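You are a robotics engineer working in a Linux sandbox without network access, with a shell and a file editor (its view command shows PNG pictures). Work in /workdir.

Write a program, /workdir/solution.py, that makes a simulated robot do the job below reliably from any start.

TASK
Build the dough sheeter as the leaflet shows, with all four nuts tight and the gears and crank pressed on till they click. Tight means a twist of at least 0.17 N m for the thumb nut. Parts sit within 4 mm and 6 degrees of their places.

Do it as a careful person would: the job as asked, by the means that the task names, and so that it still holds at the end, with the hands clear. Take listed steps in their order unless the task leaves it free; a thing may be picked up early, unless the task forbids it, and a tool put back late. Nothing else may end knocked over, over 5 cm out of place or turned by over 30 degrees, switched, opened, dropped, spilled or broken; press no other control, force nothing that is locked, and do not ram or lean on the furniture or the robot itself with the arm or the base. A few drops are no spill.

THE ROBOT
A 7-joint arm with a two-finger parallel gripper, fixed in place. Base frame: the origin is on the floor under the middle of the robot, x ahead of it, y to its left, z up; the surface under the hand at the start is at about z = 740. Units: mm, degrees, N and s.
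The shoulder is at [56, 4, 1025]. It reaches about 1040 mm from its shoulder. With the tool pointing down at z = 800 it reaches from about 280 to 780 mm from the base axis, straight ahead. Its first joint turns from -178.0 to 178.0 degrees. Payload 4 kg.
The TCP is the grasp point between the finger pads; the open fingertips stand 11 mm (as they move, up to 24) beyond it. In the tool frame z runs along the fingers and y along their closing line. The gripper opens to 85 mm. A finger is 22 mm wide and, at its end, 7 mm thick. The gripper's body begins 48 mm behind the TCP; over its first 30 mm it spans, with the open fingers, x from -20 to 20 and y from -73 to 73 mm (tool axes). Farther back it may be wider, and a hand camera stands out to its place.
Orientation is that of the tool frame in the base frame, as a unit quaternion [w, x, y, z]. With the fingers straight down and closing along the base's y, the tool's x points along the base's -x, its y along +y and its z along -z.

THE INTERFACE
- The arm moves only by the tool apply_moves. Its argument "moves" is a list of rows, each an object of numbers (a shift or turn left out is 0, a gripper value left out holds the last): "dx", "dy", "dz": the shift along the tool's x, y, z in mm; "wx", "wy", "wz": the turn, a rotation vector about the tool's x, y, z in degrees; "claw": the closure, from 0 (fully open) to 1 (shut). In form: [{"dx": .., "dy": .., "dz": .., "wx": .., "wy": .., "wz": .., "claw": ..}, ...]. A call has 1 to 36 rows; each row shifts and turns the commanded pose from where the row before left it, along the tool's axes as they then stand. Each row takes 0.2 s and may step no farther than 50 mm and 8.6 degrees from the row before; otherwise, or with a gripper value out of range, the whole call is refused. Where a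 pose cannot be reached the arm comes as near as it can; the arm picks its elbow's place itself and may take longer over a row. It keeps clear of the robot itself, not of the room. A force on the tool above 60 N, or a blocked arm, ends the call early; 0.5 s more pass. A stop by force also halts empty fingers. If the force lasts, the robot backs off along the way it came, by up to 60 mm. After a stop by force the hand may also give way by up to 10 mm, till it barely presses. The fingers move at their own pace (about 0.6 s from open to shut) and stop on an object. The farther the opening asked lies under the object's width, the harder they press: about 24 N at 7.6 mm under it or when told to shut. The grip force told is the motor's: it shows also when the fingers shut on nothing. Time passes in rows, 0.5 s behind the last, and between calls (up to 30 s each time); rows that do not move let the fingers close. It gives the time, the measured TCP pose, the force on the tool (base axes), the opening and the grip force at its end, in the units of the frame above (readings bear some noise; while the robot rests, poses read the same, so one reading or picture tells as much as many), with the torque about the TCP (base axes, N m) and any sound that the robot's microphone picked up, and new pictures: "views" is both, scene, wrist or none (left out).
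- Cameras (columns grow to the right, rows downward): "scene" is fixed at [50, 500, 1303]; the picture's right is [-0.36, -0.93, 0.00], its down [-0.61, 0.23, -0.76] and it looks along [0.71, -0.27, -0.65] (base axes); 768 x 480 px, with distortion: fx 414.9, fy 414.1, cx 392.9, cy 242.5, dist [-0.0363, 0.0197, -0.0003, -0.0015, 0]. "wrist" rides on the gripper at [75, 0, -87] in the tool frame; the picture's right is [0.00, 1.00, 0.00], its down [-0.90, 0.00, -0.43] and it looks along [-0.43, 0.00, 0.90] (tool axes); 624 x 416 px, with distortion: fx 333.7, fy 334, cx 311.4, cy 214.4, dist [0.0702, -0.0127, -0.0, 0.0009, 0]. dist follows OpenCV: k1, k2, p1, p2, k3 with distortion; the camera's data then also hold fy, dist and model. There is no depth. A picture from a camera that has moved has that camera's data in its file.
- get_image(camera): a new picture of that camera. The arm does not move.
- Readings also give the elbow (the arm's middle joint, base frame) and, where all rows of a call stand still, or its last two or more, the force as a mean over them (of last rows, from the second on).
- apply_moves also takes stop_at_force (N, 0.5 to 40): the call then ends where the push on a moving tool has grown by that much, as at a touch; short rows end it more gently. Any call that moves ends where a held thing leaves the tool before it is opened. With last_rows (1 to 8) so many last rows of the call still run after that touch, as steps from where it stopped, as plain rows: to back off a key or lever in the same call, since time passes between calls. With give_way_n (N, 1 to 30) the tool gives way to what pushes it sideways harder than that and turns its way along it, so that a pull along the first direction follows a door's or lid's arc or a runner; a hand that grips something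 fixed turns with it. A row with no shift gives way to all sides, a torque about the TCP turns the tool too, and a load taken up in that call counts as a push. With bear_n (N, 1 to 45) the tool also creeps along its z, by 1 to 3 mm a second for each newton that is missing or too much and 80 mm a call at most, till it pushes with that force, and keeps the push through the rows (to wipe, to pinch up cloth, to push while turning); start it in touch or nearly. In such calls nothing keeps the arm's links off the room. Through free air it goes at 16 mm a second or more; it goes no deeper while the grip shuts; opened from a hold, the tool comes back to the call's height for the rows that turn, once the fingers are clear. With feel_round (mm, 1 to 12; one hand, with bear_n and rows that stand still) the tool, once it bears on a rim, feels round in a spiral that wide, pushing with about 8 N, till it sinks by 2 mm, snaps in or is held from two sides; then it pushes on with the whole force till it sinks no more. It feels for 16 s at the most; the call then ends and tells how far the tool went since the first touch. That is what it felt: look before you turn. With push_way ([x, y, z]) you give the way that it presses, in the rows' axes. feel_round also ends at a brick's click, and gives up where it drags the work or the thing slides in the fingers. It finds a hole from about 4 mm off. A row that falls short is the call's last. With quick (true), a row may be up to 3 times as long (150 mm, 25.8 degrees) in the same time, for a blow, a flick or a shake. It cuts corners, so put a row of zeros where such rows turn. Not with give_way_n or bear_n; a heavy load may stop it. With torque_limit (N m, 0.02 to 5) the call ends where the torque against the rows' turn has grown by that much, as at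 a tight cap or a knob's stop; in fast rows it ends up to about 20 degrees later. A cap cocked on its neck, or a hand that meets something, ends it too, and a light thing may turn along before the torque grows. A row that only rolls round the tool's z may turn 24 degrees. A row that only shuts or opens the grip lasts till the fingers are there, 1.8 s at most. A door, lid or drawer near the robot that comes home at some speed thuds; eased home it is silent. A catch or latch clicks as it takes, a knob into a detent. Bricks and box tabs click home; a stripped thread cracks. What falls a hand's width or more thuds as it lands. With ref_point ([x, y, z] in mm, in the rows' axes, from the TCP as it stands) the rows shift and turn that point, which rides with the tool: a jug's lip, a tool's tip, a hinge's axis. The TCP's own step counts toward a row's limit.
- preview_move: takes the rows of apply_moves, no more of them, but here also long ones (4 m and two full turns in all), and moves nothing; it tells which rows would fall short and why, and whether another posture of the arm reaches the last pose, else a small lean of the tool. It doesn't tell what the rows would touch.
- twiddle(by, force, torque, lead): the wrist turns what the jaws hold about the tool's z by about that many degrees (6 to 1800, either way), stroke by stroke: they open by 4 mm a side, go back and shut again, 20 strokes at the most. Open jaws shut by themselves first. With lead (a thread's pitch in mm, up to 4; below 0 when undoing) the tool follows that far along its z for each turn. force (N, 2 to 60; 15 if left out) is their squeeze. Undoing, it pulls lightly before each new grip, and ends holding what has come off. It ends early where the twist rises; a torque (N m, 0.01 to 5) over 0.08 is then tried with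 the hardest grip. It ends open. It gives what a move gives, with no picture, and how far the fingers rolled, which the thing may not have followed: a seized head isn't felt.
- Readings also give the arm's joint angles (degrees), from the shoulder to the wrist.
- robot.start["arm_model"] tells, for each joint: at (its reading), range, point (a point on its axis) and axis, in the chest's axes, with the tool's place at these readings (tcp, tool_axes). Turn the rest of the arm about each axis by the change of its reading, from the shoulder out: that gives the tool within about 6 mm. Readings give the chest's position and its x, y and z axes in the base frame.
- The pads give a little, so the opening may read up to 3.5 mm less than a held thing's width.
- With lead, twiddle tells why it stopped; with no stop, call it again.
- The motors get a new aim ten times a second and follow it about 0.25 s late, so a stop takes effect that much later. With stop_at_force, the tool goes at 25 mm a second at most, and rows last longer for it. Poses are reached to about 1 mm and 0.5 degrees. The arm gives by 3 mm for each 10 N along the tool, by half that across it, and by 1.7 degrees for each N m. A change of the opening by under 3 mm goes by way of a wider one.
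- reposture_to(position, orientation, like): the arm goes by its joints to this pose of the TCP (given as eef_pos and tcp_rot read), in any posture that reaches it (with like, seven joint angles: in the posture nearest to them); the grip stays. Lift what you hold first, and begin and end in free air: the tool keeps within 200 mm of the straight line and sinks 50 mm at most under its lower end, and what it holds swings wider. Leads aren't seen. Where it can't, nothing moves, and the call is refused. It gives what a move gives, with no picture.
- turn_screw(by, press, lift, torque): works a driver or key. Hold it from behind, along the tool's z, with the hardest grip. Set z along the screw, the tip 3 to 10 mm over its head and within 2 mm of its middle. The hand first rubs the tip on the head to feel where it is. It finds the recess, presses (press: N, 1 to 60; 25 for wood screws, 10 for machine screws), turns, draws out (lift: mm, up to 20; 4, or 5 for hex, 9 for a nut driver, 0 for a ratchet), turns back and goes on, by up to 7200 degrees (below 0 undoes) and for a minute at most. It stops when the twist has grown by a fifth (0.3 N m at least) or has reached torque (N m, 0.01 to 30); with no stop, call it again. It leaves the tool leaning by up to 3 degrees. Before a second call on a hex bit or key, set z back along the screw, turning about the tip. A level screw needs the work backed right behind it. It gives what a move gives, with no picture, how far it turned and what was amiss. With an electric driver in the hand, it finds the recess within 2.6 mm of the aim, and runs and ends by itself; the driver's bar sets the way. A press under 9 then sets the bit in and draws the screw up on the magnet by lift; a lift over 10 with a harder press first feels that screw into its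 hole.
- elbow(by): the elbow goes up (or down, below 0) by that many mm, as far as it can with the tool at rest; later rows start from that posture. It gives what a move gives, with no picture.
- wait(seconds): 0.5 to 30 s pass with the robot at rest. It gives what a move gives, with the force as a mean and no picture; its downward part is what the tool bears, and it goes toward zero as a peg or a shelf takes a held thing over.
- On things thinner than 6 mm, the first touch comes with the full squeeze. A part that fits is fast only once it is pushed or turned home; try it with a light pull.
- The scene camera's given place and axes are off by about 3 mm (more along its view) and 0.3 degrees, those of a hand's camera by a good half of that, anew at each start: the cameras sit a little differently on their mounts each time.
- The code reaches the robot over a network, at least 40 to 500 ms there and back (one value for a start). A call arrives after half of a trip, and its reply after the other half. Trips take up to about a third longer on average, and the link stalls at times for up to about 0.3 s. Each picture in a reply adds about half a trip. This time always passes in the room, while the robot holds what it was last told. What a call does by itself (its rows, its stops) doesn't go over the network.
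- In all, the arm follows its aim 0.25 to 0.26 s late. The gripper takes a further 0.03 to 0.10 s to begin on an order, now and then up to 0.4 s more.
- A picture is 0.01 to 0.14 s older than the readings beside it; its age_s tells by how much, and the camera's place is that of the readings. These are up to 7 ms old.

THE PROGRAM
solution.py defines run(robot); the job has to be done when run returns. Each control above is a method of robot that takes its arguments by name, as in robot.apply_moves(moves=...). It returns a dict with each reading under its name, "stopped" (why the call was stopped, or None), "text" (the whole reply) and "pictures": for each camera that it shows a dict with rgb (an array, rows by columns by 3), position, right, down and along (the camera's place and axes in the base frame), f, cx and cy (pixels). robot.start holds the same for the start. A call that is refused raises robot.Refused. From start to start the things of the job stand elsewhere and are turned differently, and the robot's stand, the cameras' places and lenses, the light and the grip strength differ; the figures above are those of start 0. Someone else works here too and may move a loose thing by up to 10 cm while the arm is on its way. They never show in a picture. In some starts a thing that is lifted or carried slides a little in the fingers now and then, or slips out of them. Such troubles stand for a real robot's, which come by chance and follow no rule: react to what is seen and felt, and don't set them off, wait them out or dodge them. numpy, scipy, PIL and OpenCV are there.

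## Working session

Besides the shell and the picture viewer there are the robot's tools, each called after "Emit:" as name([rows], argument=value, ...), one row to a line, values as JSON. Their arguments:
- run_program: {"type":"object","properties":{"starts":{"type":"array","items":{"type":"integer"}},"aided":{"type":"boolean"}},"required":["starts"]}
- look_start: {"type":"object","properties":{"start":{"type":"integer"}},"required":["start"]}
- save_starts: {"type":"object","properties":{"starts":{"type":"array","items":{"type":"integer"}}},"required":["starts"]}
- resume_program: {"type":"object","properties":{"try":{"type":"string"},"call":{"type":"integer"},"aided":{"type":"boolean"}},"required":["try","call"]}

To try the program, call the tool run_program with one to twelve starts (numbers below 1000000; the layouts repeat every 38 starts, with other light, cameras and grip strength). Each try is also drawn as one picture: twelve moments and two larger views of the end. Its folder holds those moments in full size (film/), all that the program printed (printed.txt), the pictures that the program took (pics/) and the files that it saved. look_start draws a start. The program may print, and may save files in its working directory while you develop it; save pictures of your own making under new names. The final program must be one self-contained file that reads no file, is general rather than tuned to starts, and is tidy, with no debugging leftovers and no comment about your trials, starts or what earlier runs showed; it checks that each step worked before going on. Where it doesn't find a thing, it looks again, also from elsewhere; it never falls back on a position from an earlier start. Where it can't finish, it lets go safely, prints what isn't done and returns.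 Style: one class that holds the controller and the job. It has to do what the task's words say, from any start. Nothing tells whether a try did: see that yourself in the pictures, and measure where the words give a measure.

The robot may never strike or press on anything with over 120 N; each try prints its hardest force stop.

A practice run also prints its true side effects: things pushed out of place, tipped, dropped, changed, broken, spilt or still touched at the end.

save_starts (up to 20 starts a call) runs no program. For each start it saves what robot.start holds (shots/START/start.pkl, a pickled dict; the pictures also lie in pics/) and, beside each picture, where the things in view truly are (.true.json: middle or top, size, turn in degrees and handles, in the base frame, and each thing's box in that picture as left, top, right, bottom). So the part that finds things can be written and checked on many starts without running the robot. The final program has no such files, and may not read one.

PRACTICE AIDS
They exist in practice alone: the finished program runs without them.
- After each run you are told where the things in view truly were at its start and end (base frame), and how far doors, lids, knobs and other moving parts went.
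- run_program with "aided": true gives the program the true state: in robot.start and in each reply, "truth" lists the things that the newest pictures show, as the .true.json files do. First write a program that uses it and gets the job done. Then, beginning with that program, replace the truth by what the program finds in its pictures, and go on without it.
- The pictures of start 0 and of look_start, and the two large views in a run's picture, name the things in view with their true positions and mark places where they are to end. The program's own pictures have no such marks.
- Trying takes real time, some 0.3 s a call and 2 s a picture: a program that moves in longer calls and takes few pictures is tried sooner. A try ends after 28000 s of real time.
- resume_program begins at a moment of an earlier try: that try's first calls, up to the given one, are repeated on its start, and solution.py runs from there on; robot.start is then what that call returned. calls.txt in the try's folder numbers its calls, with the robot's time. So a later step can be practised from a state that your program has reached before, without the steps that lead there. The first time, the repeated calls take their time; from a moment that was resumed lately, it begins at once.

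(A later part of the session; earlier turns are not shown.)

View /workdir/tmp/a.png

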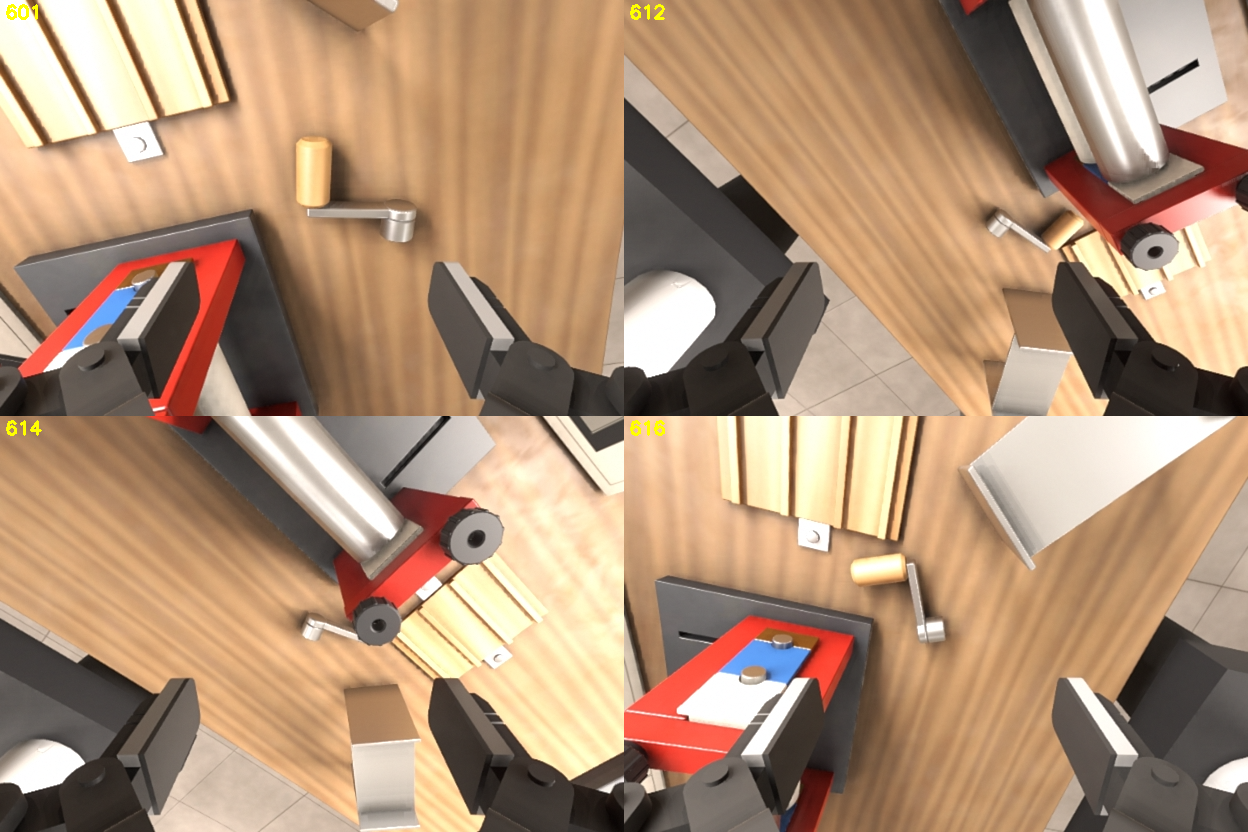

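```bash
cd /workdir; awk '/STEP 1 /{f=1} /STEP 2 /{f=0} f' runs/023_start114/log.txt | cut -c1-260 | head -90
```

```text
[54 108s 150r] STEP 1 cheek
[55 112s 152r]    mv 13 w85  [517.6 396.5 955.7] e [ 0.7 -0.1  0.4] 0.2 F [0.6, -0.1, -0.4] M [0.04, -0.01, 0.02] w 84.7 q [-5, 56, 3, 80, 56] 
[56 112s 154r] again cheek [ 0.52 -0.44] -0.30 merit [0.59 0.59]
[56 112s 154r] grasp cheek [ 40.9  605.26 145.06  -0.    -0.    58.05] opening 43.7 [ -0.   -29.    60.26]
[57 114s 155r]    mv 1 w44  [517.7 396.5 956. ] e [ 0.8 -0.1  0.7] 0.2 F [-0.2, 0.0, 0.4] M [0.03, 0.0, 0.02] w 44.6 q [-5, 56, 3, 80, 56] 
[58 116s 156r]    mv 5   [517.9 395.8 892. ] e [ 0.5 -0.5 -0.3] 0.2 F [0.6, 0.5, 1.0] M [0.01, 0.03, -0.03] w 44.6 q [-4, 62, 3, 70, 57] 
[59 118s 158r]    mv 7  stop=10 [517.7 396.8 860.2] e [ 0.3  0.5 -0.1] 0.2 F [0.5, -0.5, -0.8] M [-0.05, -0.01, -0.02] w 44.6 q [-4, 65, 3, 66, 56] 
[60 119s 159r]    mv 1 w0  [517.4 396.7 860.1] e [ 0.   0.4 -0.2] 0.2 F [-0.8, 1.0, -0.2] M [0.01, 0.04, 0.01] w 28.0 q [-4, 65, 3, 66, 56] 
[61 121s 161r]    mv 4   [517.3 396.2 885.8] e [-0.1 -0.1  1.5] 0.2 F [-0.2, -0.3, -3.1] M [0.03, 0.09, 0.0] w 28.0 q [-4, 63, 3, 69, 56] 
[62 128s 170r]    mv 25   [ 600.5   24.1 1049.4] e [ 1.7 -1.  10.7] 0.8 F [-0.5, 0.6, 12.8] M [0.04, -0.05, 0.06] w 0.1 q [1, 62, -1, 85, 85] 
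[63 128s 172r]    mv 1   [ 601.    23.4 1049.4] e [ 0.8 -1.1 -3.9] 0.0 F [0.6, -1.1, -0.6] M [0.02, 0.02, 0.02] w 0.1 q [1, 62, -1, 85, 85] stopped in row 1: the held thing left the tool; the commanded pose is now the measured one
[64 131s 174r]    mv 1 w35  [ 600.6   23.9 1047.3] e [-0.4  0.5 -2.1] 0.1 F [-0.5, 0.2, 0.1] M [0.01, -0.01, 0.03] w 35.1 q [1, 62, -1, 85, 85] heard: thud
[65 133s 176r]    mv 9   [ 600.2   23.5 1142.8] e [ 0.2  0.5 -1.6] 0.0 F [-0.6, 0.6, 0.6] M [0.04, -0.01, 0.02] w 35.1 q [1, 42, -1, 104, 85] 
[66 134s 177r]    mv 1 w85  [ 600.3   23.5 1142.6] e [ 0.3  0.5 -1.8] 0.0 F [-0.2, -0.3, -0.1] M [0.01, 0.0, -0.02] w 85.5 q [1, 42, -1, 104, 85] 
[67 134s 179r] base [-0.22 -0.27] -0.06 found 0.36 of 357
[67 134s 179r] base [-0.21 -0.27] -0.05 found 0.36 of 357
[67 134s 179r] check cheek -0.7 found 0.08 0.00 of 135
[68 139s 183r]    mv 14 w85  [624.9  71.9 989.2] e [-0.1 -0.5 -1.7] 0.2 F [0.1, -0.6, 0.2] M [0.03, -0.01, 0.03] w 85.5 q [-1, 62, 1, 80, 85] 
[69 139s 185r] base [0.02 0.24] 0.12 found 0.37 of 881
[69 139s 185r] base [0.01 0.25] 0.13 found 0.37 of 881
[69 139s 185r] check cheek -0.7 found 0.06 0.00 of 384
[69 139s 185r] TROUBLE the cheek is not in its place
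[70 143s 188r]    mv 10 w85  [638.5  99.4 976.5] e [ 0.   0.8 -2.1] 0.2 F [0.0, -0.4, -0.4] M [-0.04, 0.05, 0.0] w 85.5 q [5, 64, -3, 75, 65] 
[72 148s 194r]    mv 23 w85  [644.5 -50.2 977.2] e [-0.6  1.1 -1.4] 0.2 F [0.4, -0.3, -0.3] M [-0.01, 0.01, -0.01] w 85.5 q [36, 64, -24, 78, -47] 
[73 148s 198r] found cheek:[645. 109. 765.]:[-1.  0.  0.]:0.71
[74 154s 202r]    mv 12 w85  [659.6  68.9 938.7] e [ 0.2  0.9 -2.3] 0.3 F [0.3, -0.8, -0.2] M [-0.01, 0.02, -0.02] w 85.5 q [32, 69, -24, 69, -40] 
[76 160s 207r]    mv 25 w85  [640.3 129.8 883.5] e [-0.1  0.4 -2.2] 0.1 F [0.9, 0.2, 0.2] M [0.01, 0.0, 0.03] w 85.5 q [3, 76, -2, 56, 60] 
[77 160s 211r] found cheek:[645. 109. 765.]:[-1.  0.  0.]:0.71
[78 168s 217r]    mv 18 w85  [702.9 104.6 876. ] e [-0.1  0.3 -1.3] 0.2 F [0.3, -0.3, -0.1] M [0.05, 0.01, 0.03] w 85.5 q [12, 49, -10, 76, 22] 
[79 168s 220r] again cheek [-0.52  0.13] 0.12 merit [0.75 0.75]
[79 168s 220r] grasp cheek [  9.24 651.07  67.06   0.     0.    16.57] opening 43.7 [-17.26 -29.    50.  ]
[80 170s 221r]    mv 1 w44  [703.  104.6 876.3] e [-0.   0.3 -1. ] 0.2 F [-0.4, 0.0, 0.9] M [0.02, -0.02, -0.01] w 44.4 q [12, 49, -10, 76, 22] 
[81 172s 223r]    mv 6   [702.2 104.6 804.5] e [-0.3  0.1 -1.5] 0.2 F [-1.3, -0.4, 0.0] M [0.03, 0.01, 0.0] w 44.4 q [13, 54, -12, 67, 23] 
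[82 173s 223r]    mv 1   [702.2 104.4 805.5] e [-0.3 -0.1 -0.5] 0.2 F [0.3, 0.9, -0.6] M [0.01, -0.01, -0.02] w 44.4 q [13, 54, -12, 67, 23] 
[83 175s 225r]    mv 5  stop=10 [701.7 104.3 781.2] e [-0.8 -0.2 -1.1] 0.2 F [-0.2, 0.8, -0.1] M [0.0, 0.0, 0.01] w 44.4 q [13, 56, -13, 64, 23] 
[84 176s 227r]    mv 1 w0  [701.7 104.3 782.1] e [-0.8 -0.2 -0.2] 0.2 F [0.1, 0.2, 0.2] M [-0.02, 0.18, 0.0] w 28.1 q [13, 56, -13, 64, 23] 
[85 178s 229r]    mv 4   [702.5 104.8 805.4] e [-0.   0.3 -0.9] 0.2 F [0.2, -0.7, -3.1] M [0.04, -0.24, 0.0] w 28.1 q [13, 54, -12, 67, 23] 
[86 186s 241r]    mv 29   [557.2 376.  791.7] e [ 0.   0.6 -0.4] 0.4 F [-0.1, -0.7, -2.3] M [0.15, -0.08, -0.01] w 28.1 q [-1, 63, 0, 60, 43] 
[87 187s 243r]    mv 3  stop=4 [557.5 376.1 777.4] e [ 0.3  0.7 -0.7] 0.4 F [-0.9, -0.2, -3.2] M [0.17, -0.1, -0.03] w 28.1 q [-1, 63, 0, 59, 43] 
[88 190s 247r]    mv 13  stop=4 [557.1 375.7 765.4] e [-0.1  0.3  5.3] 0.4 F [0.0, -0.3, -1.8] M [0.17, -0.13, -0.01] w 28.1 q [-1, 64, 0, 58, 43] stopped in row 12: FORCE; 
[89 191s 248r]    mv 1 w37  [557.2 375.8 765.5] e [0.1 0.1 0.1] 0.0 F [0.2, 0.5, -1.3] M [-0.02, 0.03, 0.02] w 36.4 q [-1, 64, 0, 58, 43] 
[90 194s 249r]    mv 9   [556.9 375.9 860.8] e [-0.6  0.1  0.4] 0.0 F [1.4, -0.8, -0.3] M [0.01, -0.01, 0.0] w 36.4 q [-1, 59, 1, 69, 43] 
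[91 195s 250r]    mv 1 w85  [557.2 375.1 860.2] e [-0.3 -0.7 -0.2] 0.2 F [-0.2, -0.3, -0.1] M [0.02, -0.01, 0.0] w 85.0 q [-1, 59, 1, 69, 43] 
[92 200s 254r]    mv 18 w85  [469.6 368.7 840.4] e [ 0.1  0.5 -0.7] 0.4 F [0.3, 0.6, 0.0] M [0.0, -0.01, -0.01] w 85.0 q [24, 24, 0, 115, 37] 
[93 200s 257r] again cheek [ 0.3  -1.24] 0.11 merit [0.59 0.59]
[93 200s 257r] grasp cheek [ 49.44 720.94 -19.26 -20.4   34.4   30.67] opening 43.7 [-19.35  29.    16.24]
[94 201s 258r]    mv 1 w44  [469.6 368.9 840.9] e [ 0.1  0.7 -0.2] 0.4 F [0.0, -0.3, 1.2] M [0.04, -0.01, 0.0] w 44.2 q [24, 24, 0, 115, 37] 
[95 203s 260r]    mv 5   [482.6 372.8 821.1] e [-16.9  -7.4  18.3] 0.7 F [-0.3, -0.1, 0.3] M [0.0, 0.02, 0.0] w 44.2 q [24, 17, 0, 117, 37] out of reach, approached as far as the arm can: row 3 (row 3: joint 6 at its end (1 is at the shoulder); short by 10.0 m
[96 204s 261r]    mv 4   [484.4 373.4 817.9] e [-15.1  -6.8  15.1] 0.7 F [-0.4, -0.6, 0.3] M [-0.02, 0.0, 0.0] w 44.2 q [24, 16, -1, 117, 37] out of reach, approached as far as the arm can: row 2 (row 2: joint 6 at its end (1 is at the shoulder); short by 10.0
[97 205s 262r]    mv 4   [486.6 373.1 815.1] e [-12.9  -7.1  12.3] 0.7 F [0.6, -0.3, -0.4] M [0.01, 0.01, 0.04] w 44.2 q [24, 14, -1, 118, 37] out of reach, approached as far as the arm can: row 2 (row 2: joint 6 at its end (1 is at the shoulder); short by 8.0
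[98 206s 263r]    mv 3   [488.4 373.4 811.6] e [-11.1  -6.8   8.8] 0.8 F [-0.2, -0.8, 0.1] M [-0.02, 0.01, -0.01] w 44.2 q [24, 14, -1, 118, 37] out of reach, approached as far as the arm can: row 2 (row 2: joint 6 at its end (1 is at the shoulder); short by 1
[99 209s 265r]    mv 10  stop=10 [495.3 351.8 768.6] e [0.8 0.1 0.2] 0.3 F [0.7, -0.6, -0.4] M [0.01, 0.05, 0.02] w 44.2 q [23, 24, 0, 109, 38] 
[100 210s 266r]    mv 1 w0  [495.1 352.1 768.8] e [0.6 0.4 0.4] 0.3 F [-1.0, 0.0, -1.1] M [0.08, 0.05, -0.05] w 27.8 q [23, 24, 0, 109, 38] 
[101 211s 268r]    mv 4   [495.  351.5 793.4] e [1.1 0.5 1. ] 0.3 F [-1.2, 0.8, -2.8] M [0.1, 0.08, -0.03] w 27.8 q [23, 24, 0, 110, 38] 
[102 217s 276r]    mv 24   [535.7 363.5 842.6] e [ 0.5 -0.1 -0.1] 0.3 F [0.1, 0.7, -3.6] M [0.11, -0.05, 0.0] w 27.8 q [60, 50, -9, 84, -102] 
[103 218s 277r]    mv 3  stop=4 [536.  363.3 828.8] e [ 0.8 -0.3  0.1] 0.3 F [0.3, -0.7, -3.1] M [0.09, -0.02, 0.02] w 27.8 q [60, 50, -10, 84, -103] 
[104 221s 281r]    mv 13  stop=4 [535.6 363.5 815.8] e [ 0.4 -0.1  5.1] 0.3 F [1.2, -0.7, -2.4] M [0.02, -0.02, 0.01] w 27.8 q [59, 50, -10, 83, -104] stopped in row 12: FORCE; 
[105 222s 282r]    mv 1 w37  [535.6 363.7 816. ] e [0.  0.2 0.2] 0.0 F [-0.8, 0.9, 0.3] M [-0.02, -0.04, -0.01] w 36.4 q [59, 50, -10, 83, -104] 
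[106 225s 283r]    mv 9   [498.8 426.4 876.9] e [ 0.1 -0.3  0.5] 0.0 F [0.3, -0.1, 0.2] M [0.0, -0.03, 0.0] w 36.4 q [59, 32, -9, 100, -106] 
[107 226s 285r]    mv 1 w85  [499.1 426.5 876.7] e [ 0.4 -0.2  0.3] 0.0 F [-0.2, 0.9, 0.3] M [-0.02, -0.03, 0.03] w 85.0 q [59, 32, -9, 100, -106] 
[108 229s 287r] elbow [68.5, 73.4, 23.8, 31.1, 21.6, 101.4, -116.2] [213.7, 377.1, 1141.7]
[109 236s 292r]    mv 35 w85  [494.8 317.5 955. ] e [-0.1 -0.  -0.3] 0.3 F [-0.6, -0.9, 0.4] M [0.02, -0.05, 0.01] w 85.0 q [-33, 74, 21, 73, 68] 
[110 236s 293r] again cheek [ 1.03 -0.6 ] 0.25 merit [0.62 0.62]
[110 236s 293r] grasp cheek [ 36.   538.99 145.06  -0.    -0.    84.26] opening 43.7 [ -0.   -29.    60.26]
[111 238s 294r]    mv 1 w44  [494.8 317.5 955. ] e [-0.1 -0.  -0.3] 0.4 F [0.6, -0.6, -0.6] M [0.01, 0.0, 0.0] w 45.0 q [-33, 74, 21, 73, 68] 
[112 240s 296r]    mv 5   [495.4 316.6 891.8] e [-0.6 -0.2 -0.5] 0.2 F [-0.3, -0.1, -0.5] M [0.01, 0.0, 0.0] w 45.0 q [-31, 79, 23, 64, 67] 
[113 242s 297r]    mv 7  stop=10 [494.8 317.7 859.7] e [-1.2  0.9 -0.6] 0.2 F [0.1, -0.6, -0.7] M [-0.01, -0.01, 0.02] w 45.0 q [-30, 82, 24, 60, 66] 
[114 243s 298r]    mv 1 w0  [495.2 317.5 859.8] e [-0.8  0.7 -0.5] 0.2 F [0.1, 0.7, 0.1] M [-0.02, 0.04, -0.01] w 27.7 q [-30, 82, 24, 60, 66] 
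[115 244s 299r]    mv 4   [495.3 316.8 883.8] e [-0.7  0.  -0.5] 0.2 F [-1.1, 0.1, -2.6] M [-0.06, 0.12, -0.03] w 27.7 q [-31, 80, 23, 63, 67] 
[116 250s 306r]    mv 23   [ 597.5   25.6 1037.1] e [-1.  -0.1 -1.3] 0.3 F [-0.5, 0.6, -3.5] M [0.01, 0.08, 0.0] w 27.7 q [-24, 63, 13, 85, 75] 
[117 250s 308r] in hand [-0.43  0.48  0.12] [-0.02 -0.03  0.  ] found 0.60
[117 250s 308r]   wide [-0.6   0.49  0.46] [-0.11 -0.03 -0.1 ] found 0.62 merit 0.62
[117 250s 308r]   wide [-0.6   0.49  0.46] [-0.11 -0.03 -0.1 ] found 0.62 merit 0.62
[117 250s 308r] base [ 0.02 -0.57] -0.13 found 0.66 of 218
[117 250s 308r] host base [-0.04  0.08  0.  ] [ 0.   -0.    0.01] found 0.53 of 9
[118 252s 310r]    mv 3  stop=10 [ 596.4   25.  1023.8] e [-1.6 -0.7 -1.7] 0.3 F [1.1, 0.2, -2.8] M [-0.02, 0.08, 0.03] w 27.7 q [-24, 65, 13, 83, 75] 
[119 253s 311r]    mv 1   [ 597.6   25.5 1025.7] e [-0.4 -0.2  0.2] 0.5 F [-0.8, 0.0, -4.0] M [0.01, 0.09, 0.03] w 27.7 q [-24, 65, 14, 83, 74] 
[120 255s 313r]    mv 7  stop=7 [ 597.7   25.4 1015.5] e [-0.3 -0.3 -0. ] 0.4 F [-0.7, 0.4, -2.7] M [0.0, 0.09, 0.02] w 27.7 q [-24, 66, 14, 82, 74] 
[120 255s 313r] entered -7.081110548627294
[121 261s 320r]    mv 27  stop=10 [597.8  26.1 879.9] e [-0.2  0.5 -1.7] 0.4 F [-0.1, 0.0, -3.0] M [-0.01, 0.12, -0.01] w 27.7 q [-22, 80, 16, 61, 71] 
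[122 263s 322r]    mv 6  stop=7 [597.8  26.  876.8] e [-0.2  0.4  3.5] 0.4 F [-0.7, -0.5, -2.5] M [0.02, 0.05, 0.0] w 27.7 q [-22, 81, 16, 61, 71] stopped in row 6: FORCE; 
[122 263s 322r] seated 0.21896354174683233 [-0.03 -0.32  0.22]
[123 264s 323r]    mv 1 w35  [597.8  26.  877. ] e [0.  0.  0.2] 0.1 F [-0.1, -0.9, -0.4] M [-0.01, -0.01, 0.0] w 34.5 q [-22, 81, 16, 61, 71] 
[124 267s 325r]    mv 9   [597.6  26.1 971.9] e [-0.3  0.2  0.1] 0.1 F [0.3, -0.7, 0.1] M [0.0, 0.03, 0.0] w 34.5 q [-23, 72, 14, 74, 73] 
[125 268s 326r]    mv 1 w85  [597.5  26.  971.6] e [-0.4  0.1 -0.2] 0.0 F [-0.3, 0.6, -1.0] M [-0.01, -0.01, -0.03] w 85.5 q [-23, 72, 14, 74, 73] 
[126 268s 328r] base [-0.04  0.41] -0.07 found 0.61 of 359
[126 268s 328r] check cheek -0.7 found 0.70 0.70 of 181
```

```bash
cd /workdir; awk '/STEP 10 /{f=1} /STEP 11 /{f=0} f' runs/023_start146/log.txt | grep -v " w85 " | cut -c1-230 | head -90
```

```text
[249 456s 592r] STEP 10 cap bar
[251 460s 596r] again cap bar [ 0.37 -0.22] 0.05 merit [0.79 0.79]
[251 460s 596r] grasp cap bar [ 31.03 464.24  51.8   -0.    -0.    25.4 ] opening 33.7 [ 0.  0. 19.]
[252 462s 597r]    mv 1 w34  [457.9 239.9 862.7] e [0.5 0.4 0.7] 0.1 F [0.8, 0.8, 0.0] M [0.0, 0.01, -0.01] w 33.6 q [-22, 98, 16, 50, 11] 
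[253 463s 599r]    mv 6   [458.1 239.2 789.1] e [ 0.3 -0.   0.6] 0.2 F [0.0, -0.1, 0.9] M [0.01, 0.0, -0.04] w 33.6 q [-19, 102, 20, 40, 8] 
[254 465s 599r]    mv 5  stop=10 [457.7 238.7 767.4] e [-0.1 -0.5  0.4] 0.2 F [-0.3, 0.6, -0.3] M [0.01, 0.03, 0.03] w 33.6 q [-18, 102, 21, 37, 7] 
[255 466s 600r]    mv 1 w0  [457.7 238.5 767.3] e [-0.1 -0.7  0.3] 0.2 F [0.8, -0.8, 0.3] M [0.03, 0.02, 0.02] w 18.1 q [-18, 102, 21, 37, 8] 
[256 467s 602r]    mv 4   [457.8 239.5 792.2] e [0.  0.3 1.2] 0.1 F [-0.2, -0.3, -0.6] M [0.03, 0.02, -0.01] w 18.1 q [-19, 101, 20, 40, 8] 
[257 471s 607r]    mv 24   [565.  197.6 804.1] e [ 134.5  226.2 -141.8] 40.4 F [0.8, -3.0, -0.7] M [0.32, 0.08, -0.01] w 0.0 q [-17, 84, 17, 51, 8] stopped in row 7: the held thing left the tool; the commanded pose is now the meas
[257 471s 607r] TROUBLE the cap bar slipped out
[261 480s 618r] found cap bar:[484. 226. 749.]:[-1.  0. -0.]:0.86
[265 489s 627r] found cap bar:[484. 226. 749.]:[-1.  0. -0.]:0.74
[267 492s 631r] again cap bar [-0.   -0.07] 0.04 merit [0.85 0.85]
[267 492s 631r] grasp cap bar [ 27.99 480.62  62.3    0.    -0.    28.24] opening 32 [-28.5   0.    0. ]
[268 494s 632r]    mv 1 w32  [484.2 226.2 872.4] e [-0.2  0.7 -0.1] 0.2 F [0.2, 0.9, 0.4] M [-0.02, -0.02, 0.01] w 31.5 q [-23, 94, 16, 54, 14] 
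[269 496s 633r]    mv 6   [484.4 226.6 796.8] e [-0.   1.2 -0.7] 0.3 F [0.0, -0.2, 0.5] M [-0.01, 0.03, -0.02] w 31.5 q [-20, 98, 20, 43, 12] 
[270 497s 634r]    mv 4  stop=10 [483.5 225.9 777.2] e [-0.9  0.5 -0.3] 0.3 F [-0.8, -0.3, -0.6] M [0.01, -0.03, 0.01] w 31.5 q [-19, 98, 20, 40, 11] 
[271 498s 636r]    mv 1 w0  [483.6 225.9 777.5] e [-0.8  0.5 -0. ] 0.3 F [0.1, -0.9, -0.6] M [-0.01, -0.02, -0.03] w 16.0 q [-19, 98, 20, 40, 11] 
[272 499s 638r]    mv 4   [484.2 226.2 801.7] e [-0.2  0.8  0.2] 0.3 F [-0.2, -0.6, -1.1] M [0.02, 0.01, 0.01] w 16.0 q [-20, 97, 19, 44, 12] 
[273 503s 642r]    mv 13   [536.4 306.7 800.5] e [ 0.4  0.7 -0.1] 0.4 F [0.5, 0.2, -0.8] M [-0.01, -0.03, -0.02] w 16.0 q [11, 36, 27, 101, -42] 
[274 504s 643r]    mv 3  stop=4 [536.3 306.9 786.5] e [ 0.3  0.9 -0.1] 0.4 F [0.7, -0.1, -0.5] M [0.01, 0.03, 0.01] w 16.0 q [11, 36, 27, 101, -42] 
[275 507s 647r]    mv 13  stop=4 [536.1 306.5 769. ] e [0.1 0.5 0.4] 0.3 F [-1.0, -0.2, 2.1] M [0.0, -0.05, -0.02] w 16.0 q [11, 35, 27, 100, -43] 
[276 508s 648r]    mv 1 w25  [536.3 306.5 768.7] e [0.3 0.5 0.1] 0.2 F [1.0, -0.6, 3.1] M [0.02, -0.04, 0.0] w 25.1 q [11, 35, 27, 100, -43] 
[277 510s 650r]    mv 9   [507.3 356.8 827.4] e [ 0.2  0.9 -0.1] 0.3 F [-0.5, -0.5, -0.2] M [0.01, -0.01, -0.01] w 25.1 q [12, 22, 26, 113, -40] 
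[280 518s 657r] again cap bar [ 1.98 -0.69] -0.22 merit [0.35 0.37]
[282 521s 661r] again cap bar [0.73 9.91] -0.71 merit [0.21 0.38]
[285 526s 666r] again cap bar [-1.02 -0.07] -0.07 merit [0.38 0.36]
[285 526s 666r] grasp cap bar [ 10.2  520.7   -6.08  37.99  -0.65  -0.97] opening 26.7 [ 0.   0.  22.5]
[286 527s 667r]    mv 1 w27  [552.2 223.1 847.9] e [-0.2  0.6 -1.7] 0.2 F [-0.2, 0.4, -0.7] M [-0.01, -0.02, 0.01] w 26.7 q [-10, 89, -39, 55, 30] 
[287 529s 668r]    mv 6   [543.4 268.9 789.6] e [-0.5  0.9 -0.9] 0.1 F [-0.5, 0.1, -0.2] M [-0.02, -0.03, 0.0] w 26.7 q [-12, 91, -42, 45, 32] 
[288 530s 669r]    mv 5  stop=10 [541.7 280.2 773. ] e [-0.2  0.  -1.7] 0.1 F [0.0, -0.3, 0.5] M [-0.01, 0.0, 0.02] w 26.7 q [-13, 91, -43, 43, 33] 
[289 531s 671r]    mv 1 w0  [541.7 280.4 773.6] e [-0.2  0.2 -1.1] 0.1 F [-0.5, -0.5, 0.6] M [0.02, 0.04, 0.01] w 0.1 q [-13, 91, -43, 43, 33] 
[290 532s 671r]    mv 1 w27  [541.7 280.4 773.6] e [-0.2  0.2 -1.1] 0.1 F [0.8, 0.0, 0.2] M [-0.02, -0.01, -0.02] w 26.6 q [-13, 91, -43, 43, 33] 
[291 535s 673r]    mv 9   [551.1 222.8 849.3] e [-0.2  0.4 -0.3] 0.1 F [0.1, -0.3, -0.6] M [0.01, 0.02, -0.04] w 26.6 q [-10, 89, -38, 54, 30] 
[292 536s 674r] TROUBLE the fingers missed the cap bar
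[294 537s 676r] again cap bar [0.27 1.56] -0.19 merit [0.32 0.22]
[296 540s 679r] again cap bar [-1.53 12.44] -0.42 merit [0.19 0.38]
[299 545s 684r] again cap bar [-0.6  -0.14] -0.11 merit [0.37 0.36]
[299 545s 684r] grasp cap bar [ 11.58 519.04  -6.08  37.95  -1.91  -2.88] opening 26.7 [ 0.   0.  22.5]
[300 546s 684r]    mv 1 w27  [549.2 235.3 848.7] e [-0.   0.5 -0.9] 0.3 F [0.1, -1.0, -0.5] M [-0.02, -0.01, -0.01] w 26.6 q [-10, 90, -39, 54, 29] 
[301 548s 685r]    mv 6   [540.8 280.5 789.3] e [-0.7  0.2 -1.2] 0.3 F [-0.6, -0.3, -0.2] M [0.01, -0.02, 0.0] w 26.6 q [-13, 91, -42, 44, 31] 
[302 550s 686r]    mv 5  stop=10 [539.  293.6 773.2] e [-0.7  1.2 -1.5] 0.3 F [-0.5, -0.3, 0.8] M [0.02, 0.02, -0.01] w 26.6 q [-14, 91, -43, 42, 32] 
[303 551s 687r]    mv 1 w0  [539.5 292.7 773.7] e [-0.2  0.3 -1. ] 0.2 F [-0.7, -0.9, 0.7] M [-0.01, 0.0, -0.01] w 0.0 q [-14, 91, -43, 42, 32] 
[304 552s 688r]    mv 1 w27  [539.1 292.8 773.4] e [-0.6  0.4 -1.3] 0.1 F [-0.7, -0.7, -0.2] M [0.0, 0.0, -0.03] w 26.6 q [-14, 91, -43, 42, 32] 
[305 554s 689r]    mv 9   [548.  234.8 848.6] e [-0.5  0.2 -1. ] 0.1 F [-0.6, 0.5, 0.3] M [0.0, -0.02, 0.0] w 26.6 q [-11, 90, -39, 53, 29] 
[306 555s 691r] TROUBLE the fingers missed the cap bar
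[308 556s 693r] again cap bar [0.24 1.41] 0.06 merit [0.3 0.3]
[310 560s 697r] again cap bar [-1.62 12.35] -0.23 merit [0.18 0.39]
[313 564s 702r] again cap bar [-0.19 -0.3 ] -0.11 merit [0.37 0.35]
[313 564s 702r] grasp cap bar [ 12.93 518.61  -6.08  37.88  -3.03  -4.58] opening 26.7 [ 0.   0.  22.5]
[314 566s 703r]    mv 1 w27  [546.4 247.  848.5] e [-0.2  0.1 -1.1] 0.1 F [0.0, -0.5, 0.5] M [-0.02, -0.01, 0.01] w 26.8 q [-11, 90, -40, 52, 28] 
[315 567s 704r]    mv 6   [539.2 293.  789. ] e [-0.4  0.7 -1.5] 0.2 F [0.2, 0.4, -0.5] M [0.02, 0.0, 0.04] w 26.8 q [-13, 91, -42, 43, 30] 
[316 568s 704r]    mv 1   [539.5 292.8 790.5] e [-0.1  0.5  0. ] 0.0 F [-0.9, -0.5, -0.3] M [0.01, -0.05, -0.02] w 26.8 q [-13, 91, -42, 43, 30] 
[317 570s 706r]    mv 5  stop=10 [537.9 305.2 774.1] e [ 0.1  0.7 -0.6] 0.2 F [0.2, -0.2, 0.9] M [0.0, 0.02, -0.04] w 26.8 q [-14, 91, -43, 41, 31] 
[318 571s 707r]    mv 1 w0  [537.2 304.4 774.6] e [-0.6 -0.1 -0.1] 0.0 F [-1.3, 0.4, -0.2] M [0.0, 0.01, -0.02] w 0.1 q [-14, 91, -43, 41, 31] 
[319 572s 707r]    mv 1 w27  [537.3 304.4 774.6] e [-0.5 -0.1 -0.1] 0.0 F [0.4, -1.1, -0.3] M [0.0, -0.02, 0.04] w 26.7 q [-14, 91, -43, 41, 31] 
[320 574s 710r]    mv 9   [546.3 246.4 849.8] e [ 0.  -0.2  0.2] 0.0 F [-0.1, 0.3, 0.5] M [0.03, 0.03, 0.0] w 26.7 q [-12, 90, -39, 52, 28] 
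[321 575s 711r] TROUBLE the fingers missed the cap bar
[323 577s 713r] again cap bar [0.76 1.36] -0.39 merit [0.31 0.21]
[325 580s 717r] again cap bar [-0.35  7.26] -0.18 merit [0.18 0.21]
[325 580s 717r] TROUBLE the cap bar is not where it was
[329 589s 726r] found cap bar:[533. 328. 748.]:[ 0. -0.  1.]:0.87
[333 598s 734r] found cap bar:[533. 328. 748.]:[-0. -0.  1.]:0.83
[335 601s 738r] again cap bar [-0.05 -0.44] 0.14 merit [0.81 0.81]
[335 601s 738r] grasp cap bar [ 34.71 575.83  51.8   -0.    -0.   -26.58] opening 33.7 [ 0.  0. 19.]
[336 602s 739r]    mv 1 w34  [533.7 328.4 862. ] e [ 0.3  0.2 -0. ] 0.4 F [0.0, -0.2, 0.1] M [0.0, 0.01, -0.01] w 33.7 q [14, 73, -11, 63, -19] 
[337 604s 740r]    mv 6   [533.3 327.3 788. ] e [-0.1 -0.5 -0.5] 0.5 F [-0.7, 0.0, -0.3] M [-0.01, 0.01, -0.02] w 33.7 q [13, 77, -12, 53, -18] 
[338 605s 741r]    mv 5  stop=10 [533.6 327.2 767. ] e [ 0.2 -0.6 -0. ] 0.5 F [-0.3, 0.8, -0.5] M [0.0, -0.01, 0.02] w 33.7 q [12, 77, -13, 51, -18] 
[339 606s 742r]    mv 1 w0  [533.6 327.2 767.1] e [ 0.2 -0.6  0.1] 0.5 F [-0.6, -0.2, 1.3] M [0.01, -0.01, 0.01] w 18.0 q [12, 77, -13, 51, -18] 
[340 608s 744r]    mv 4   [533.7 328.  790.5] e [ 0.3  0.2 -0.5] 0.5 F [0.6, -0.7, -0.4] M [0.0, -0.01, -0.02] w 18.0 q [14, 77, -13, 54, -18] 
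[341 614s 752r]    mv 24   [430.9 -28.3 946. ] e [-0.4  0.2  0.3] 0.2 F [-0.9, -0.7, -0.9] M [0.06, 0.01, 0.0] w 18.0 q [19, 109, -6, 57, 12] 
[342 614s 754r] in hand [-0.24  0.3  -0.  ] [-0.   -0.04  0.2 ] found 0.76
[342 614s 754r]   wide [-0.32  0.34 -0.67] [-0.01  1.03  0.33] found 0.78 merit 0.75
[342 614s 754r]   wide [-0.34  0.33 -0.63] [-0.01  0.99  0.33] found 0.78 merit 0.75
[342 614s 754r] base [-0.54  0.42] -0.02 found 0.67 of 485
[342 614s 754r] host base [-0.09 -0.   -0.  ] [-0.   -0.   -0.01] found 0.10 of 2
[343 616s 755r]    mv 3  stop=10 [430.2 -28.  932.7] e [-0.8 -0.2 -0. ] 0.3 F [-0.5, 0.2, -1.3] M [0.01, 0.01, 0.0] w 18.0 q [18, 110, -6, 54, 12] 
[344 617s 757r]    mv 1   [431.2 -27.  932.5] e [ 0.2  0.8 -0.2] 0.3 F [-0.2, -0.1, 0.0] M [0.01, 0.01, 0.0] w 18.0 q [18, 110, -6, 54, 12] 
[345 618s 758r]    mv 1   [430.7 -28.4 933. ] e [-0.3 -0.6  0.3] 0.4 F [0.2, 0.7, -0.2] M [-0.02, -0.04, 0.01] w 18.0 q [18, 110, -6, 54, 13] 
[346 618s 759r]    mv 1   [431.2 -27.1 932.8] e [0.2 0.7 0.1] 0.4 F [0.3, 0.0, -0.1] M [-0.01, 0.01, 0.01] w 18.0 q [18, 111, -6, 54, 12] 
[347 620s 761r]    mv 7  stop=7 [431.2 -27.6 922.9] e [0.2 0.2 0.2] 0.4 F [0.3, -0.3, -0.4] M [0.03, 0.02, 0.03] w 18.0 q [18, 112, -6, 52, 12] 
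[347 620s 761r] entered -6.826816891703874
[348 621s 763r]    mv 3  stop=10 [431.  -27.9 908.5] e [ 0.  -0.1 -0.1] 0.4 F [0.2, 0.2, -0.3] M [-0.01, 0.01, -0.02] w 18.0 q [18, 113, -7, 49, 13] 
[349 624s 766r]    mv 7  stop=7 [431.5 -27.9 904.3] e [ 0.5 -0.   5.5] 0.4 F [-1.1, -0.5, 0.5] M [-0.01, 0.03, 0.04] w 18.0 q [18, 113, -7, 49, 13] stopped in row 7: FORCE; 
[349 624s 766r] seated 0.5738142680077716 [-0.18 -0.58  0.57]
[350 625s 768r]    mv 1 w25  [431.5 -27.9 904.3] e [0. 0. 0.] 0.0 F [0.2, -0.6, -0.3] M [0.02, 0.05, 0.0] w 25.3 q [18, 113, -7, 49, 13] 
[351 627s 769r]    mv 9   [430.8 -26.6 999.6] e [-0.7  0.4  0.3] 0.1 F [0.2, 0.4, 0.3] M [-0.04, -0.02, 0.01] w 25.3 q [18, 103, -3, 66, 9] 
[353 628s 771r] base [ 0.3 -0.2] 0.04 found 0.66 of 857
[353 628s 771r] check cap bar -1.2 found 0.83 0.83 of 99
```

```bash
cd /workdir; grep -B14 -A6 "base is not where" runs/023_start125/log.txt | cut -c1-200; echo; grep -B30 -A1 "base is not where" runs/023_start134/log.txt | cut -c1-200;  grep -A40 "base is not where" runs/023_start134/log.txt | grep -v " mv " | cut -c1-200 | head -12
```

```text
[564 1616s 2501r] grasp white gear [-28.06 272.57  63.8    8.14   5.81 125.55] opening 64.6 [ 9.46  0.   19.6 ]
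[565 1617s 2502r]    mv 1 w65  [295.4 -90.7 876.3] e [-0.3  1.6 -1.2] 0.1 F [0.5, -1.1, 0.5] M [0.03, 0.0, -0.01] w 64.5 q [23, 131, -18, 45, 146] 
[566 1618s 2503r]    mv 5   [294.  -79.3 815.8] e [-0.3  1.5 -1.4] 0.3 F [0.3, 0.2, 0.3] M [-0.02, 0.0, -0.01] w 64.5 q [17, 137, -29, 31, 155] 
[567 1619s 2504r]    mv 1   [294.6 -80.5 817.8] e [0.3 0.3 0.6] 0.3 F [0.6, -0.6, 0.7] M [0.02, 0.0, 0.03] w 64.5 q [17, 136, -28, 32, 155] 
[568 1621s 2505r]    mv 7  stop=10 [293.1 -74.7 784.3] e [-0.4  0.3  0.4] 0.2 F [-0.7, 0.1, -0.1] M [0.01, 0.0, -0.02] w 64.5 q [5, 138, -29, 22, 155] 
[569 1623s 2507r]    mv 1 w0  [293.8 -74.3 784.2] e [0.3 0.7 0.3] 0.4 F [-0.3, 1.0, 0.3] M [0.01, 0.0, -0.03] w 48.4 q [5, 139, -30, 21, 155] 
[570 1624s 2508r]    mv 4   [293.4 -74.2 808.6] e [-0.1  0.8  0.7] 0.5 F [0.0, -0.2, -1.4] M [-0.01, 0.01, 0.0] w 48.4 q [8, 138, -26, 27, 151] 
[571 1630s 2514r]    mv 23   [374.2  55.1 818.4] e [-0.6  0.8 -0.5] 0.3 F [-0.2, -0.2, 0.3] M [0.01, -0.01, 0.01] w 48.4 q [49, 139, -57, 22, 47] 
[572 1630s 2516r] in hand [1.02 0.76 0.05] [ 0.    0.02 -0.06] found 0.47
[572 1630s 2516r]   wide [0.34 0.85 1.32] [-0.12  0.4  -0.17] found 0.50 merit 0.50
[572 1630s 2516r]   wide [0.31 0.84 1.39] [-0.12  0.42 -0.18] found 0.50 merit 0.49
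[572 1630s 2516r] base [0.24 0.49] 0.25 found 0.31 of 249
[572 1630s 2516r] base [0.36 0.4 ] 0.21 found 0.30 of 257
[572 1630s 2516r] host white roller [-0.  0.  0.] [0. 0. 0.] found 0.00 of 0
[572 1630s 2516r] TROUBLE the base is not where it was
[573 1636s 2522r]    mv 23   [319.1 306.2 808.5] e [ 0.9  1.3 -1.6] 0.2 F [-0.1, 0.6, -0.9] M [-0.03, 0.0, -0.02] w 48.4 q [59, 121, -50, 38, -6] 
[574 1637s 2523r]    mv 3  stop=4 [318.4 305.6 795. ] e [ 0.2  0.7 -1.1] 0.4 F [-0.7, -0.9, -0.2] M [0.01, 0.0, 0.05] w 48.4 q [57, 121, -52, 36, -4] 
[575 1640s 2526r]    mv 13  stop=4 [319.3 305.7 784.3] e [1.1 0.8 6.2] 0.4 F [-0.3, 0.3, 1.1] M [0.0, 0.0, -0.01] w 48.4 q [54, 122, -54, 34, -3] stopped in row 10: FORCE; 
[576 1641s 2527r]    mv 1 w58  [319.3 305.7 784.2] e [ 0.   0.  -0.1] 0.0 F [0.3, -0.3, -0.3] M [0.02, -0.02, 0.03] w 57.0 q [54, 122, -54, 34, -3] 
[577 1643s 2528r]    mv 9   [302.9 307.  877.9] e [-0.1 -0.1  0. ] 0.3 F [-0.2, 0.8, 0.2] M [-0.03, 0.04, 0.03] w 57.3 q [71, 118, -38, 47, -16] 
[578 1644s 2529r]    mv 1 w85  [303.  307.  877.8] e [-0.  -0.1 -0.1] 0.3 F [0.6, 0.2, -0.4] M [0.01, -0.01, 0.0] w 85.4 q [71, 118, -38, 47, -16] 

[568 1740s 2595r]    mv 1   [392.    7.5 852.1] e [ 0.1 -0.3 -0.4] 0.3 F [-0.1, -0.1, 0.4] M [0.01, -0.03, 0.04] w 47.6 q [52, 132, -8, 25, -4] 
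[569 1742s 2598r]    mv 7  stop=7 [402.1   7.5 851.7] e [ 0.2  0.5 -0.8] 0.3 F [0.1, 0.3, -0.7] M [0.0, -0.02, 0.03] w 47.6 q [51, 130, -9, 26, -4] 
[569 1742s 2598r] entered -7.232410164465978
[570 1744s 2602r]    mv 4  stop=10 [421.2   4.7 852.1] e [ 0.1 -0.9 -0.4] 0.3 F [0.4, 1.3, -0.2] M [0.03, -0.01, 0.01] w 47.6 q [50, 127, -10, 27, -2] 
[571 1746s 2607r]    mv 7  stop=7 [428.7   4.9 852.3] e [-2.4  0.1 -0.2] 0.2 F [-5.3, 0.6, 1.4] M [0.01, -0.19, 0.0] w 47.6 q [49, 126, -10, 28, -2] heard: snap
[571 1746s 2607r] seated -2.382166241745099 [-2.38  0.   -0.22]
[572 1747s 2610r]    mv 1   [428.7   4.8 852.6] e [ 0.6 -0.2 -0.1] 0.1 F [-0.7, -0.5, -3.0] M [-0.02, 0.0, 0.02] w 47.6 q [49, 126, -10, 28, -2] 
[573 1748s 2612r]    mv 1 w56  [427.9   5.  852.9] e [-0.8  0.2  0.3] 0.0 F [0.2, -0.2, -0.5] M [-0.02, 0.0, 0.03] w 55.1 q [49, 126, -10, 28, -2] 
[574 1751s 2614r]    mv 9   [413.1  30.8 943.4] e [-1.4  0.5  0.4] 0.2 F [0.1, -0.2, 0.4] M [0.0, -0.01, 0.02] w 55.1 q [63, 119, 2, 46, -13] 
[575 1752s 2615r]    mv 1 w85  [413.1  30.6 943.2] e [-1.4  0.3  0.2] 0.0 F [0.5, -0.5, -0.4] M [0.02, -0.04, 0.0] w 85.0 q [63, 119, 2, 46, -13] 
[576 1752s 2617r] base [0.39 0.27] 0.24 found 0.46 of 620
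[576 1752s 2617r] check black gear -1.3 found 0.56 0.56 of 77
[576 1752s 2617r] STEP 18 crank
[577 1755s 2620r] elbow [63.4, 15.1, 53.1, 119.1, 6.9, 46.5, -19.4] [115.2, 101.5, 1430.9]
[578 1761s 2623r]    mv 26 w85  [ 381.  -164.4  860.6] e [-0.7  0.9 -2.2] 0.2 F [-0.5, -0.6, -0.1] M [-0.02, -0.03, -0.01] w 85.0 q [26, 119, -15, 41, 157] 
[579 1761s 2625r] again crank [0.61 0.23] -0.47 merit [0.55 0.55]
[579 1761s 2625r] grasp crank [-27.17 362.4   52.5    0.    -0.   140.39] opening 38 [29.  58.  17.5]
[580 1763s 2626r]    mv 1 w38  [ 381.2 -164.4  860.9] e [-0.5  0.9 -1.9] 0.2 F [-0.1, 0.4, 0.3] M [0.0, 0.03, -0.02] w 38.4 q [26, 119, -15, 41, 157] 
[581 1765s 2627r]    mv 5   [ 380.6 -165.6  793.1] e [-1.7 -0.  -0.7] 0.3 F [-0.5, -0.7, -0.1] M [-0.04, -0.01, 0.03] w 38.4 q [14, 122, -16, 27, 156] 
[582 1766s 2627r]    mv 1   [ 381.6 -165.6  793.5] e [-0.7 -0.  -0.3] 0.3 F [0.1, -0.1, -0.6] M [0.03, -0.01, 0.0] w 38.4 q [14, 122, -16, 28, 156] 
[583 1768s 2629r]    mv 6  stop=10 [ 381.8 -164.8  767.7] e [-0.5  0.8 -0.1] 0.3 F [0.0, -0.1, 0.1] M [0.01, 0.01, 0.0] w 38.4 q [9, 123, -14, 22, 154] 
[584 1769s 2630r]    mv 1 w0  [ 382.6 -164.8  768.5] e [0.3 0.8 0.7] 0.3 F [0.5, -1.0, 0.7] M [0.02, 0.04, 0.01] w 22.0 q [9, 123, -14, 23, 154] 
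[585 1771s 2631r]    mv 4   [ 381.7 -165.4  792. ] e [-0.6  0.2  0.2] 0.3 F [-0.5, 0.2, -0.7] M [0.0, -0.01, 0.0] w 22.0 q [10, 122, -12, 27, 153] 
[586 1777s 2638r]    mv 22   [356.5 -51.3 860.8] e [-0.9 -0.3  0.6] 0.1 F [-0.3, 0.3, -0.6] M [-0.02, 0.0, 0.0] w 22.0 q [51, 130, -27, 39, 36] 
[587 1777s 2639r] in hand [ 0.5   0.36 -0.03] [-0.   -0.05  0.32] found 0.62
[587 1777s 2639r]   wide [ 0.62  0.42 -0.28] [ 0.01 -0.44  0.32] found 0.64 merit 0.63
[587 1777s 2639r]   wide [ 0.61  0.41 -0.26] [ 0.01 -0.43  0.32] found 0.64 merit 0.63
[587 1777s 2639r] base [-0.29 -1.33] -0.86 found 0.31 of 254
[587 1777s 2639r] base [ 1.06 -4.15] -2.33 found 0.30 of 233
[587 1777s 2639r] host steel roller [-0.02  0.01  0.  ] [ 0.  0. -0.] found 0.12 of 13
[587 1777s 2639r] TROUBLE the base is not where it was
[588 1779s 2641r] elbow [23.2, 19.3, 42.1, 129.5, -21.6, 37.7, 30.2] [194.5, 52.4, 1419.7]
[587 1777s 2639r] TROUBLE the base is not where it was
[588 1779s 2641r] elbow [23.2, 19.3, 42.1, 129.5, -21.6, 37.7, 30.2] [194.5, 52.4, 1419.7]
[600 1811s 2671r] base [-0.31 -0.27] -0.34 found 0.54 of 3751
[601 1815s 2675r] elbow [15.8, 22.0, 32.5, 86.6, -11.9, 74.9, -101.4] [219.3, 38.2, 1413.2]
[603 1823s 2682r] again crank [0.5  0.69] -0.18 merit [0.64 0.64]
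[603 1823s 2682r] grasp crank [ 32.59 374.43  52.5    0.     0.     7.23] opening 38 [29.  58.  17.5]
[610 1837s 2695r] in hand [-0.2   0.13 -0.01] [-0.01 -0.06  0.27] found 0.62
[610 1837s 2695r]   wide [-0.13  0.18 -0.2 ] [ 0.02 -0.52  0.26] found 0.63 merit 0.62
[610 1837s 2695r]   wide [-0.13  0.18 -0.2 ] [ 0.02 -0.52  0.26] found 0.63 merit 0.62
[610 1837s 2695r] base [-0.11 -0.95] -0.58 found 0.33 of 223
[610 1837s 2695r] base [ 1.35 -4.3 ] -2.31 found 0.32 of 210
[610 1837s 2695r] host steel roller [ 0.    0.4  -0.07] [ 0.    0.   -0.01] found 0.12 of 12
```

```bash
cd /workdir; grep -c "out of reach" runs/023*/log.txt; grep -h "check" runs/023*/log.txt | awk '{m=$(NF-2); if (m<0.45) print}' | cut -c1-100 | sed 's/^\[[^]]*\] //' | sort | awk '{k=$2" "$3; c[k]++} END{for(k in c) print k, c[k]}'; echo; for d in runs/023*; do echo -n "$d "; awk '/STEP/{if(l!="")printf "%s ",l; l=""} /check /{l=$(NF-2)} END{print ""}' $d/log.txt; done; echo; for d in runs/023*; do echo -n "$d "; awk '/STEP/{if(l!="")printf "%.1f ",l; l=""} /seated /{l=$5} END{print ""}' $d/log.txt; done
```

```text
runs/023_start114/log.txt:4
runs/023_start116/log.txt:0
runs/023_start118/log.txt:12
runs/023_start122/log.txt:0
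runs/023_start125/log.txt:0
runs/023_start126/log.txt:1
runs/023_start127/log.txt:0
runs/023_start131/log.txt:0
runs/023_start134/log.txt:0
runs/023_start143/log.txt:0
runs/023_start146/log.txt:0
runs/023_start148/log.txt:0
crank 0.2 1
cheek -0.7 2
crank 0.3 1
crank -1.3 1
crank 0.5 2
bronze bearing 33
white gear 2
thumb nut 3
crank -0.2 1
crank -0.3 1
crank -1.0 1
black gear 7

runs/023_start114 0.68 0.70 0.63 0.52 0.68 0.53 0.62 0.62 0.85 0.86 0.71 0.76 0.54 0.53 0.48 0.58 0.63 0.48 0.61 0.72 
runs/023_start116 0.73 0.70 0.71 0.63 0.67 0.53 0.56 0.65 0.84 0.81 0.72 0.75 0.48 0.56 0.53 0.55 0.61 0.42 0.54 0.71 
runs/023_start118 0.84 0.78 0.81 0.77 0.76 0.76 0.81 0.72 0.85 0.87 0.74 0.71 0.67 0.72 0.67 0.63 0.55 0.55 
runs/023_start122 0.62 0.66 0.57 0.52 0.69 0.64 0.58 0.66 0.83 0.82 0.54 0.59 0.52 0.55 0.43 0.50 0.60 0.45 0.37 0.71 
runs/023_start125 0.78 0.73 0.69 0.72 0.70 0.65 0.70 0.66 0.84 0.83 0.71 0.64 0.48 0.59 0.67 0.58 0.48 0.55 0.53 0.75 
runs/023_start126 0.85 0.84 0.79 0.80 0.74 0.64 0.63 0.80 0.86 0.84 0.68 0.74 0.55 0.65 0.61 0.65 0.69 0.55 0.54 0.76 
runs/023_start127 0.74 0.75 0.76 0.71 0.65 0.71 0.69 0.71 0.86 0.85 0.68 0.70 0.63 0.64 0.60 0.53 0.62 0.42 0.36 0.72 
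runs/023_start131 0.67 0.65 0.70 0.64 0.69 0.67 0.61 0.70 0.85 0.86 0.71 0.72 0.62 0.65 0.64 0.63 0.31 0.44 0.40 0.73 
runs/023_start134 0.72 0.80 0.73 0.74 0.67 0.63 0.66 0.65 0.81 0.84 0.63 0.67 0.63 0.64 0.57 0.59 0.54 0.56 0.70 0.77 
runs/023_start143 0.76 0.75 0.82 0.67 0.73 0.74 0.60 0.77 0.85 0.85 0.71 0.72 0.62 0.66 0.56 0.60 0.63 0.55 0.60 0.75 
runs/023_start146 0.75 0.75 0.69 0.68 0.59 0.75 0.65 0.72 0.88 0.83 0.83 0.67 0.58 0.55 0.65 0.62 0.63 0.49 0.57 0.70 
runs/023_start148 0.76 0.76 0.70 0.75 0.76 0.68 0.67 0.73 0.86 0.84 0.74 0.77 0.65 0.64 0.54 0.63 0.67 0.61 0.43 0.76 

runs/023_start114 0.6 0.2 6.4 10.2 -0.0 0.4 0.2 0.1 0.5 0.5 0.3 0.5 5.9 6.0 6.4 6.2 -1.3 -0.8 -2.0 -3.5 
runs/023_start116 0.3 0.4 3.2 9.6 -0.0 0.3 0.7 0.2 0.4 0.5 0.2 0.3 6.5 6.4 6.5 6.5 -0.3 -0.6 -3.2 -0.7 
runs/023_start118 0.5 0.3 -0.0 11.2 0.2 0.3 0.2 -0.8 0.5 2.5 0.3 0.5 6.3 6.3 6.3 6.5 -2.0 -2.3 
runs/023_start122 0.3 0.5 10.1 11.0 0.2 0.2 0.4 -0.1 0.4 0.1 0.3 0.3 6.4 6.2 5.8 6.0 -0.4 0.2 -0.1 -1.3 
runs/023_start125 0.0 0.5 3.4 9.4 0.3 0.5 0.5 -0.0 0.5 0.3 -0.2 0.7 6.4 6.4 6.0 7.0 -1.9 -1.9 -2.4 -0.7 
runs/023_start126 0.3 0.4 9.5 9.5 0.1 0.8 0.1 -0.0 0.4 0.5 0.5 0.4 6.2 6.3 6.8 6.3 -1.3 -0.8 -0.9 -0.3 
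runs/023_start127 0.7 0.4 10.2 10.5 0.9 0.5 0.7 -0.2 0.5 0.3 0.1 0.5 6.3 6.2 6.4 6.0 -0.3 -1.1 1.1 -0.5 
runs/023_start131 0.2 0.5 10.4 6.8 -0.0 0.3 -0.0 0.0 0.4 0.4 0.6 0.3 6.3 6.3 6.1 6.4 -1.5 -1.5 -2.6 -0.6 
runs/023_start134 0.4 0.3 8.6 2.7 0.0 0.3 0.3 0.7 0.6 0.5 0.4 0.4 6.4 6.3 6.2 6.4 -2.5 -2.4 -0.8 -0.1 
runs/023_start143 0.4 0.4 9.1 9.9 0.2 0.2 -0.7 -0.4 0.6 0.4 0.6 0.1 6.4 6.3 5.9 6.0 -2.4 -2.2 0.5 -0.7 
runs/023_start146 0.6 0.4 10.8 7.8 0.3 0.5 0.4 -0.2 0.3 0.2 0.6 0.5 6.0 6.5 6.3 6.1 -1.0 0.2 -0.8 -0.3 
runs/023_start148 0.4 0.2 9.5 6.4 -0.2 0.6 0.6 -0.3 0.4 0.3 0.3 0.6 6.3 6.2 6.0 6.3 -0.7 -1.1 0.3 -1.0 
```

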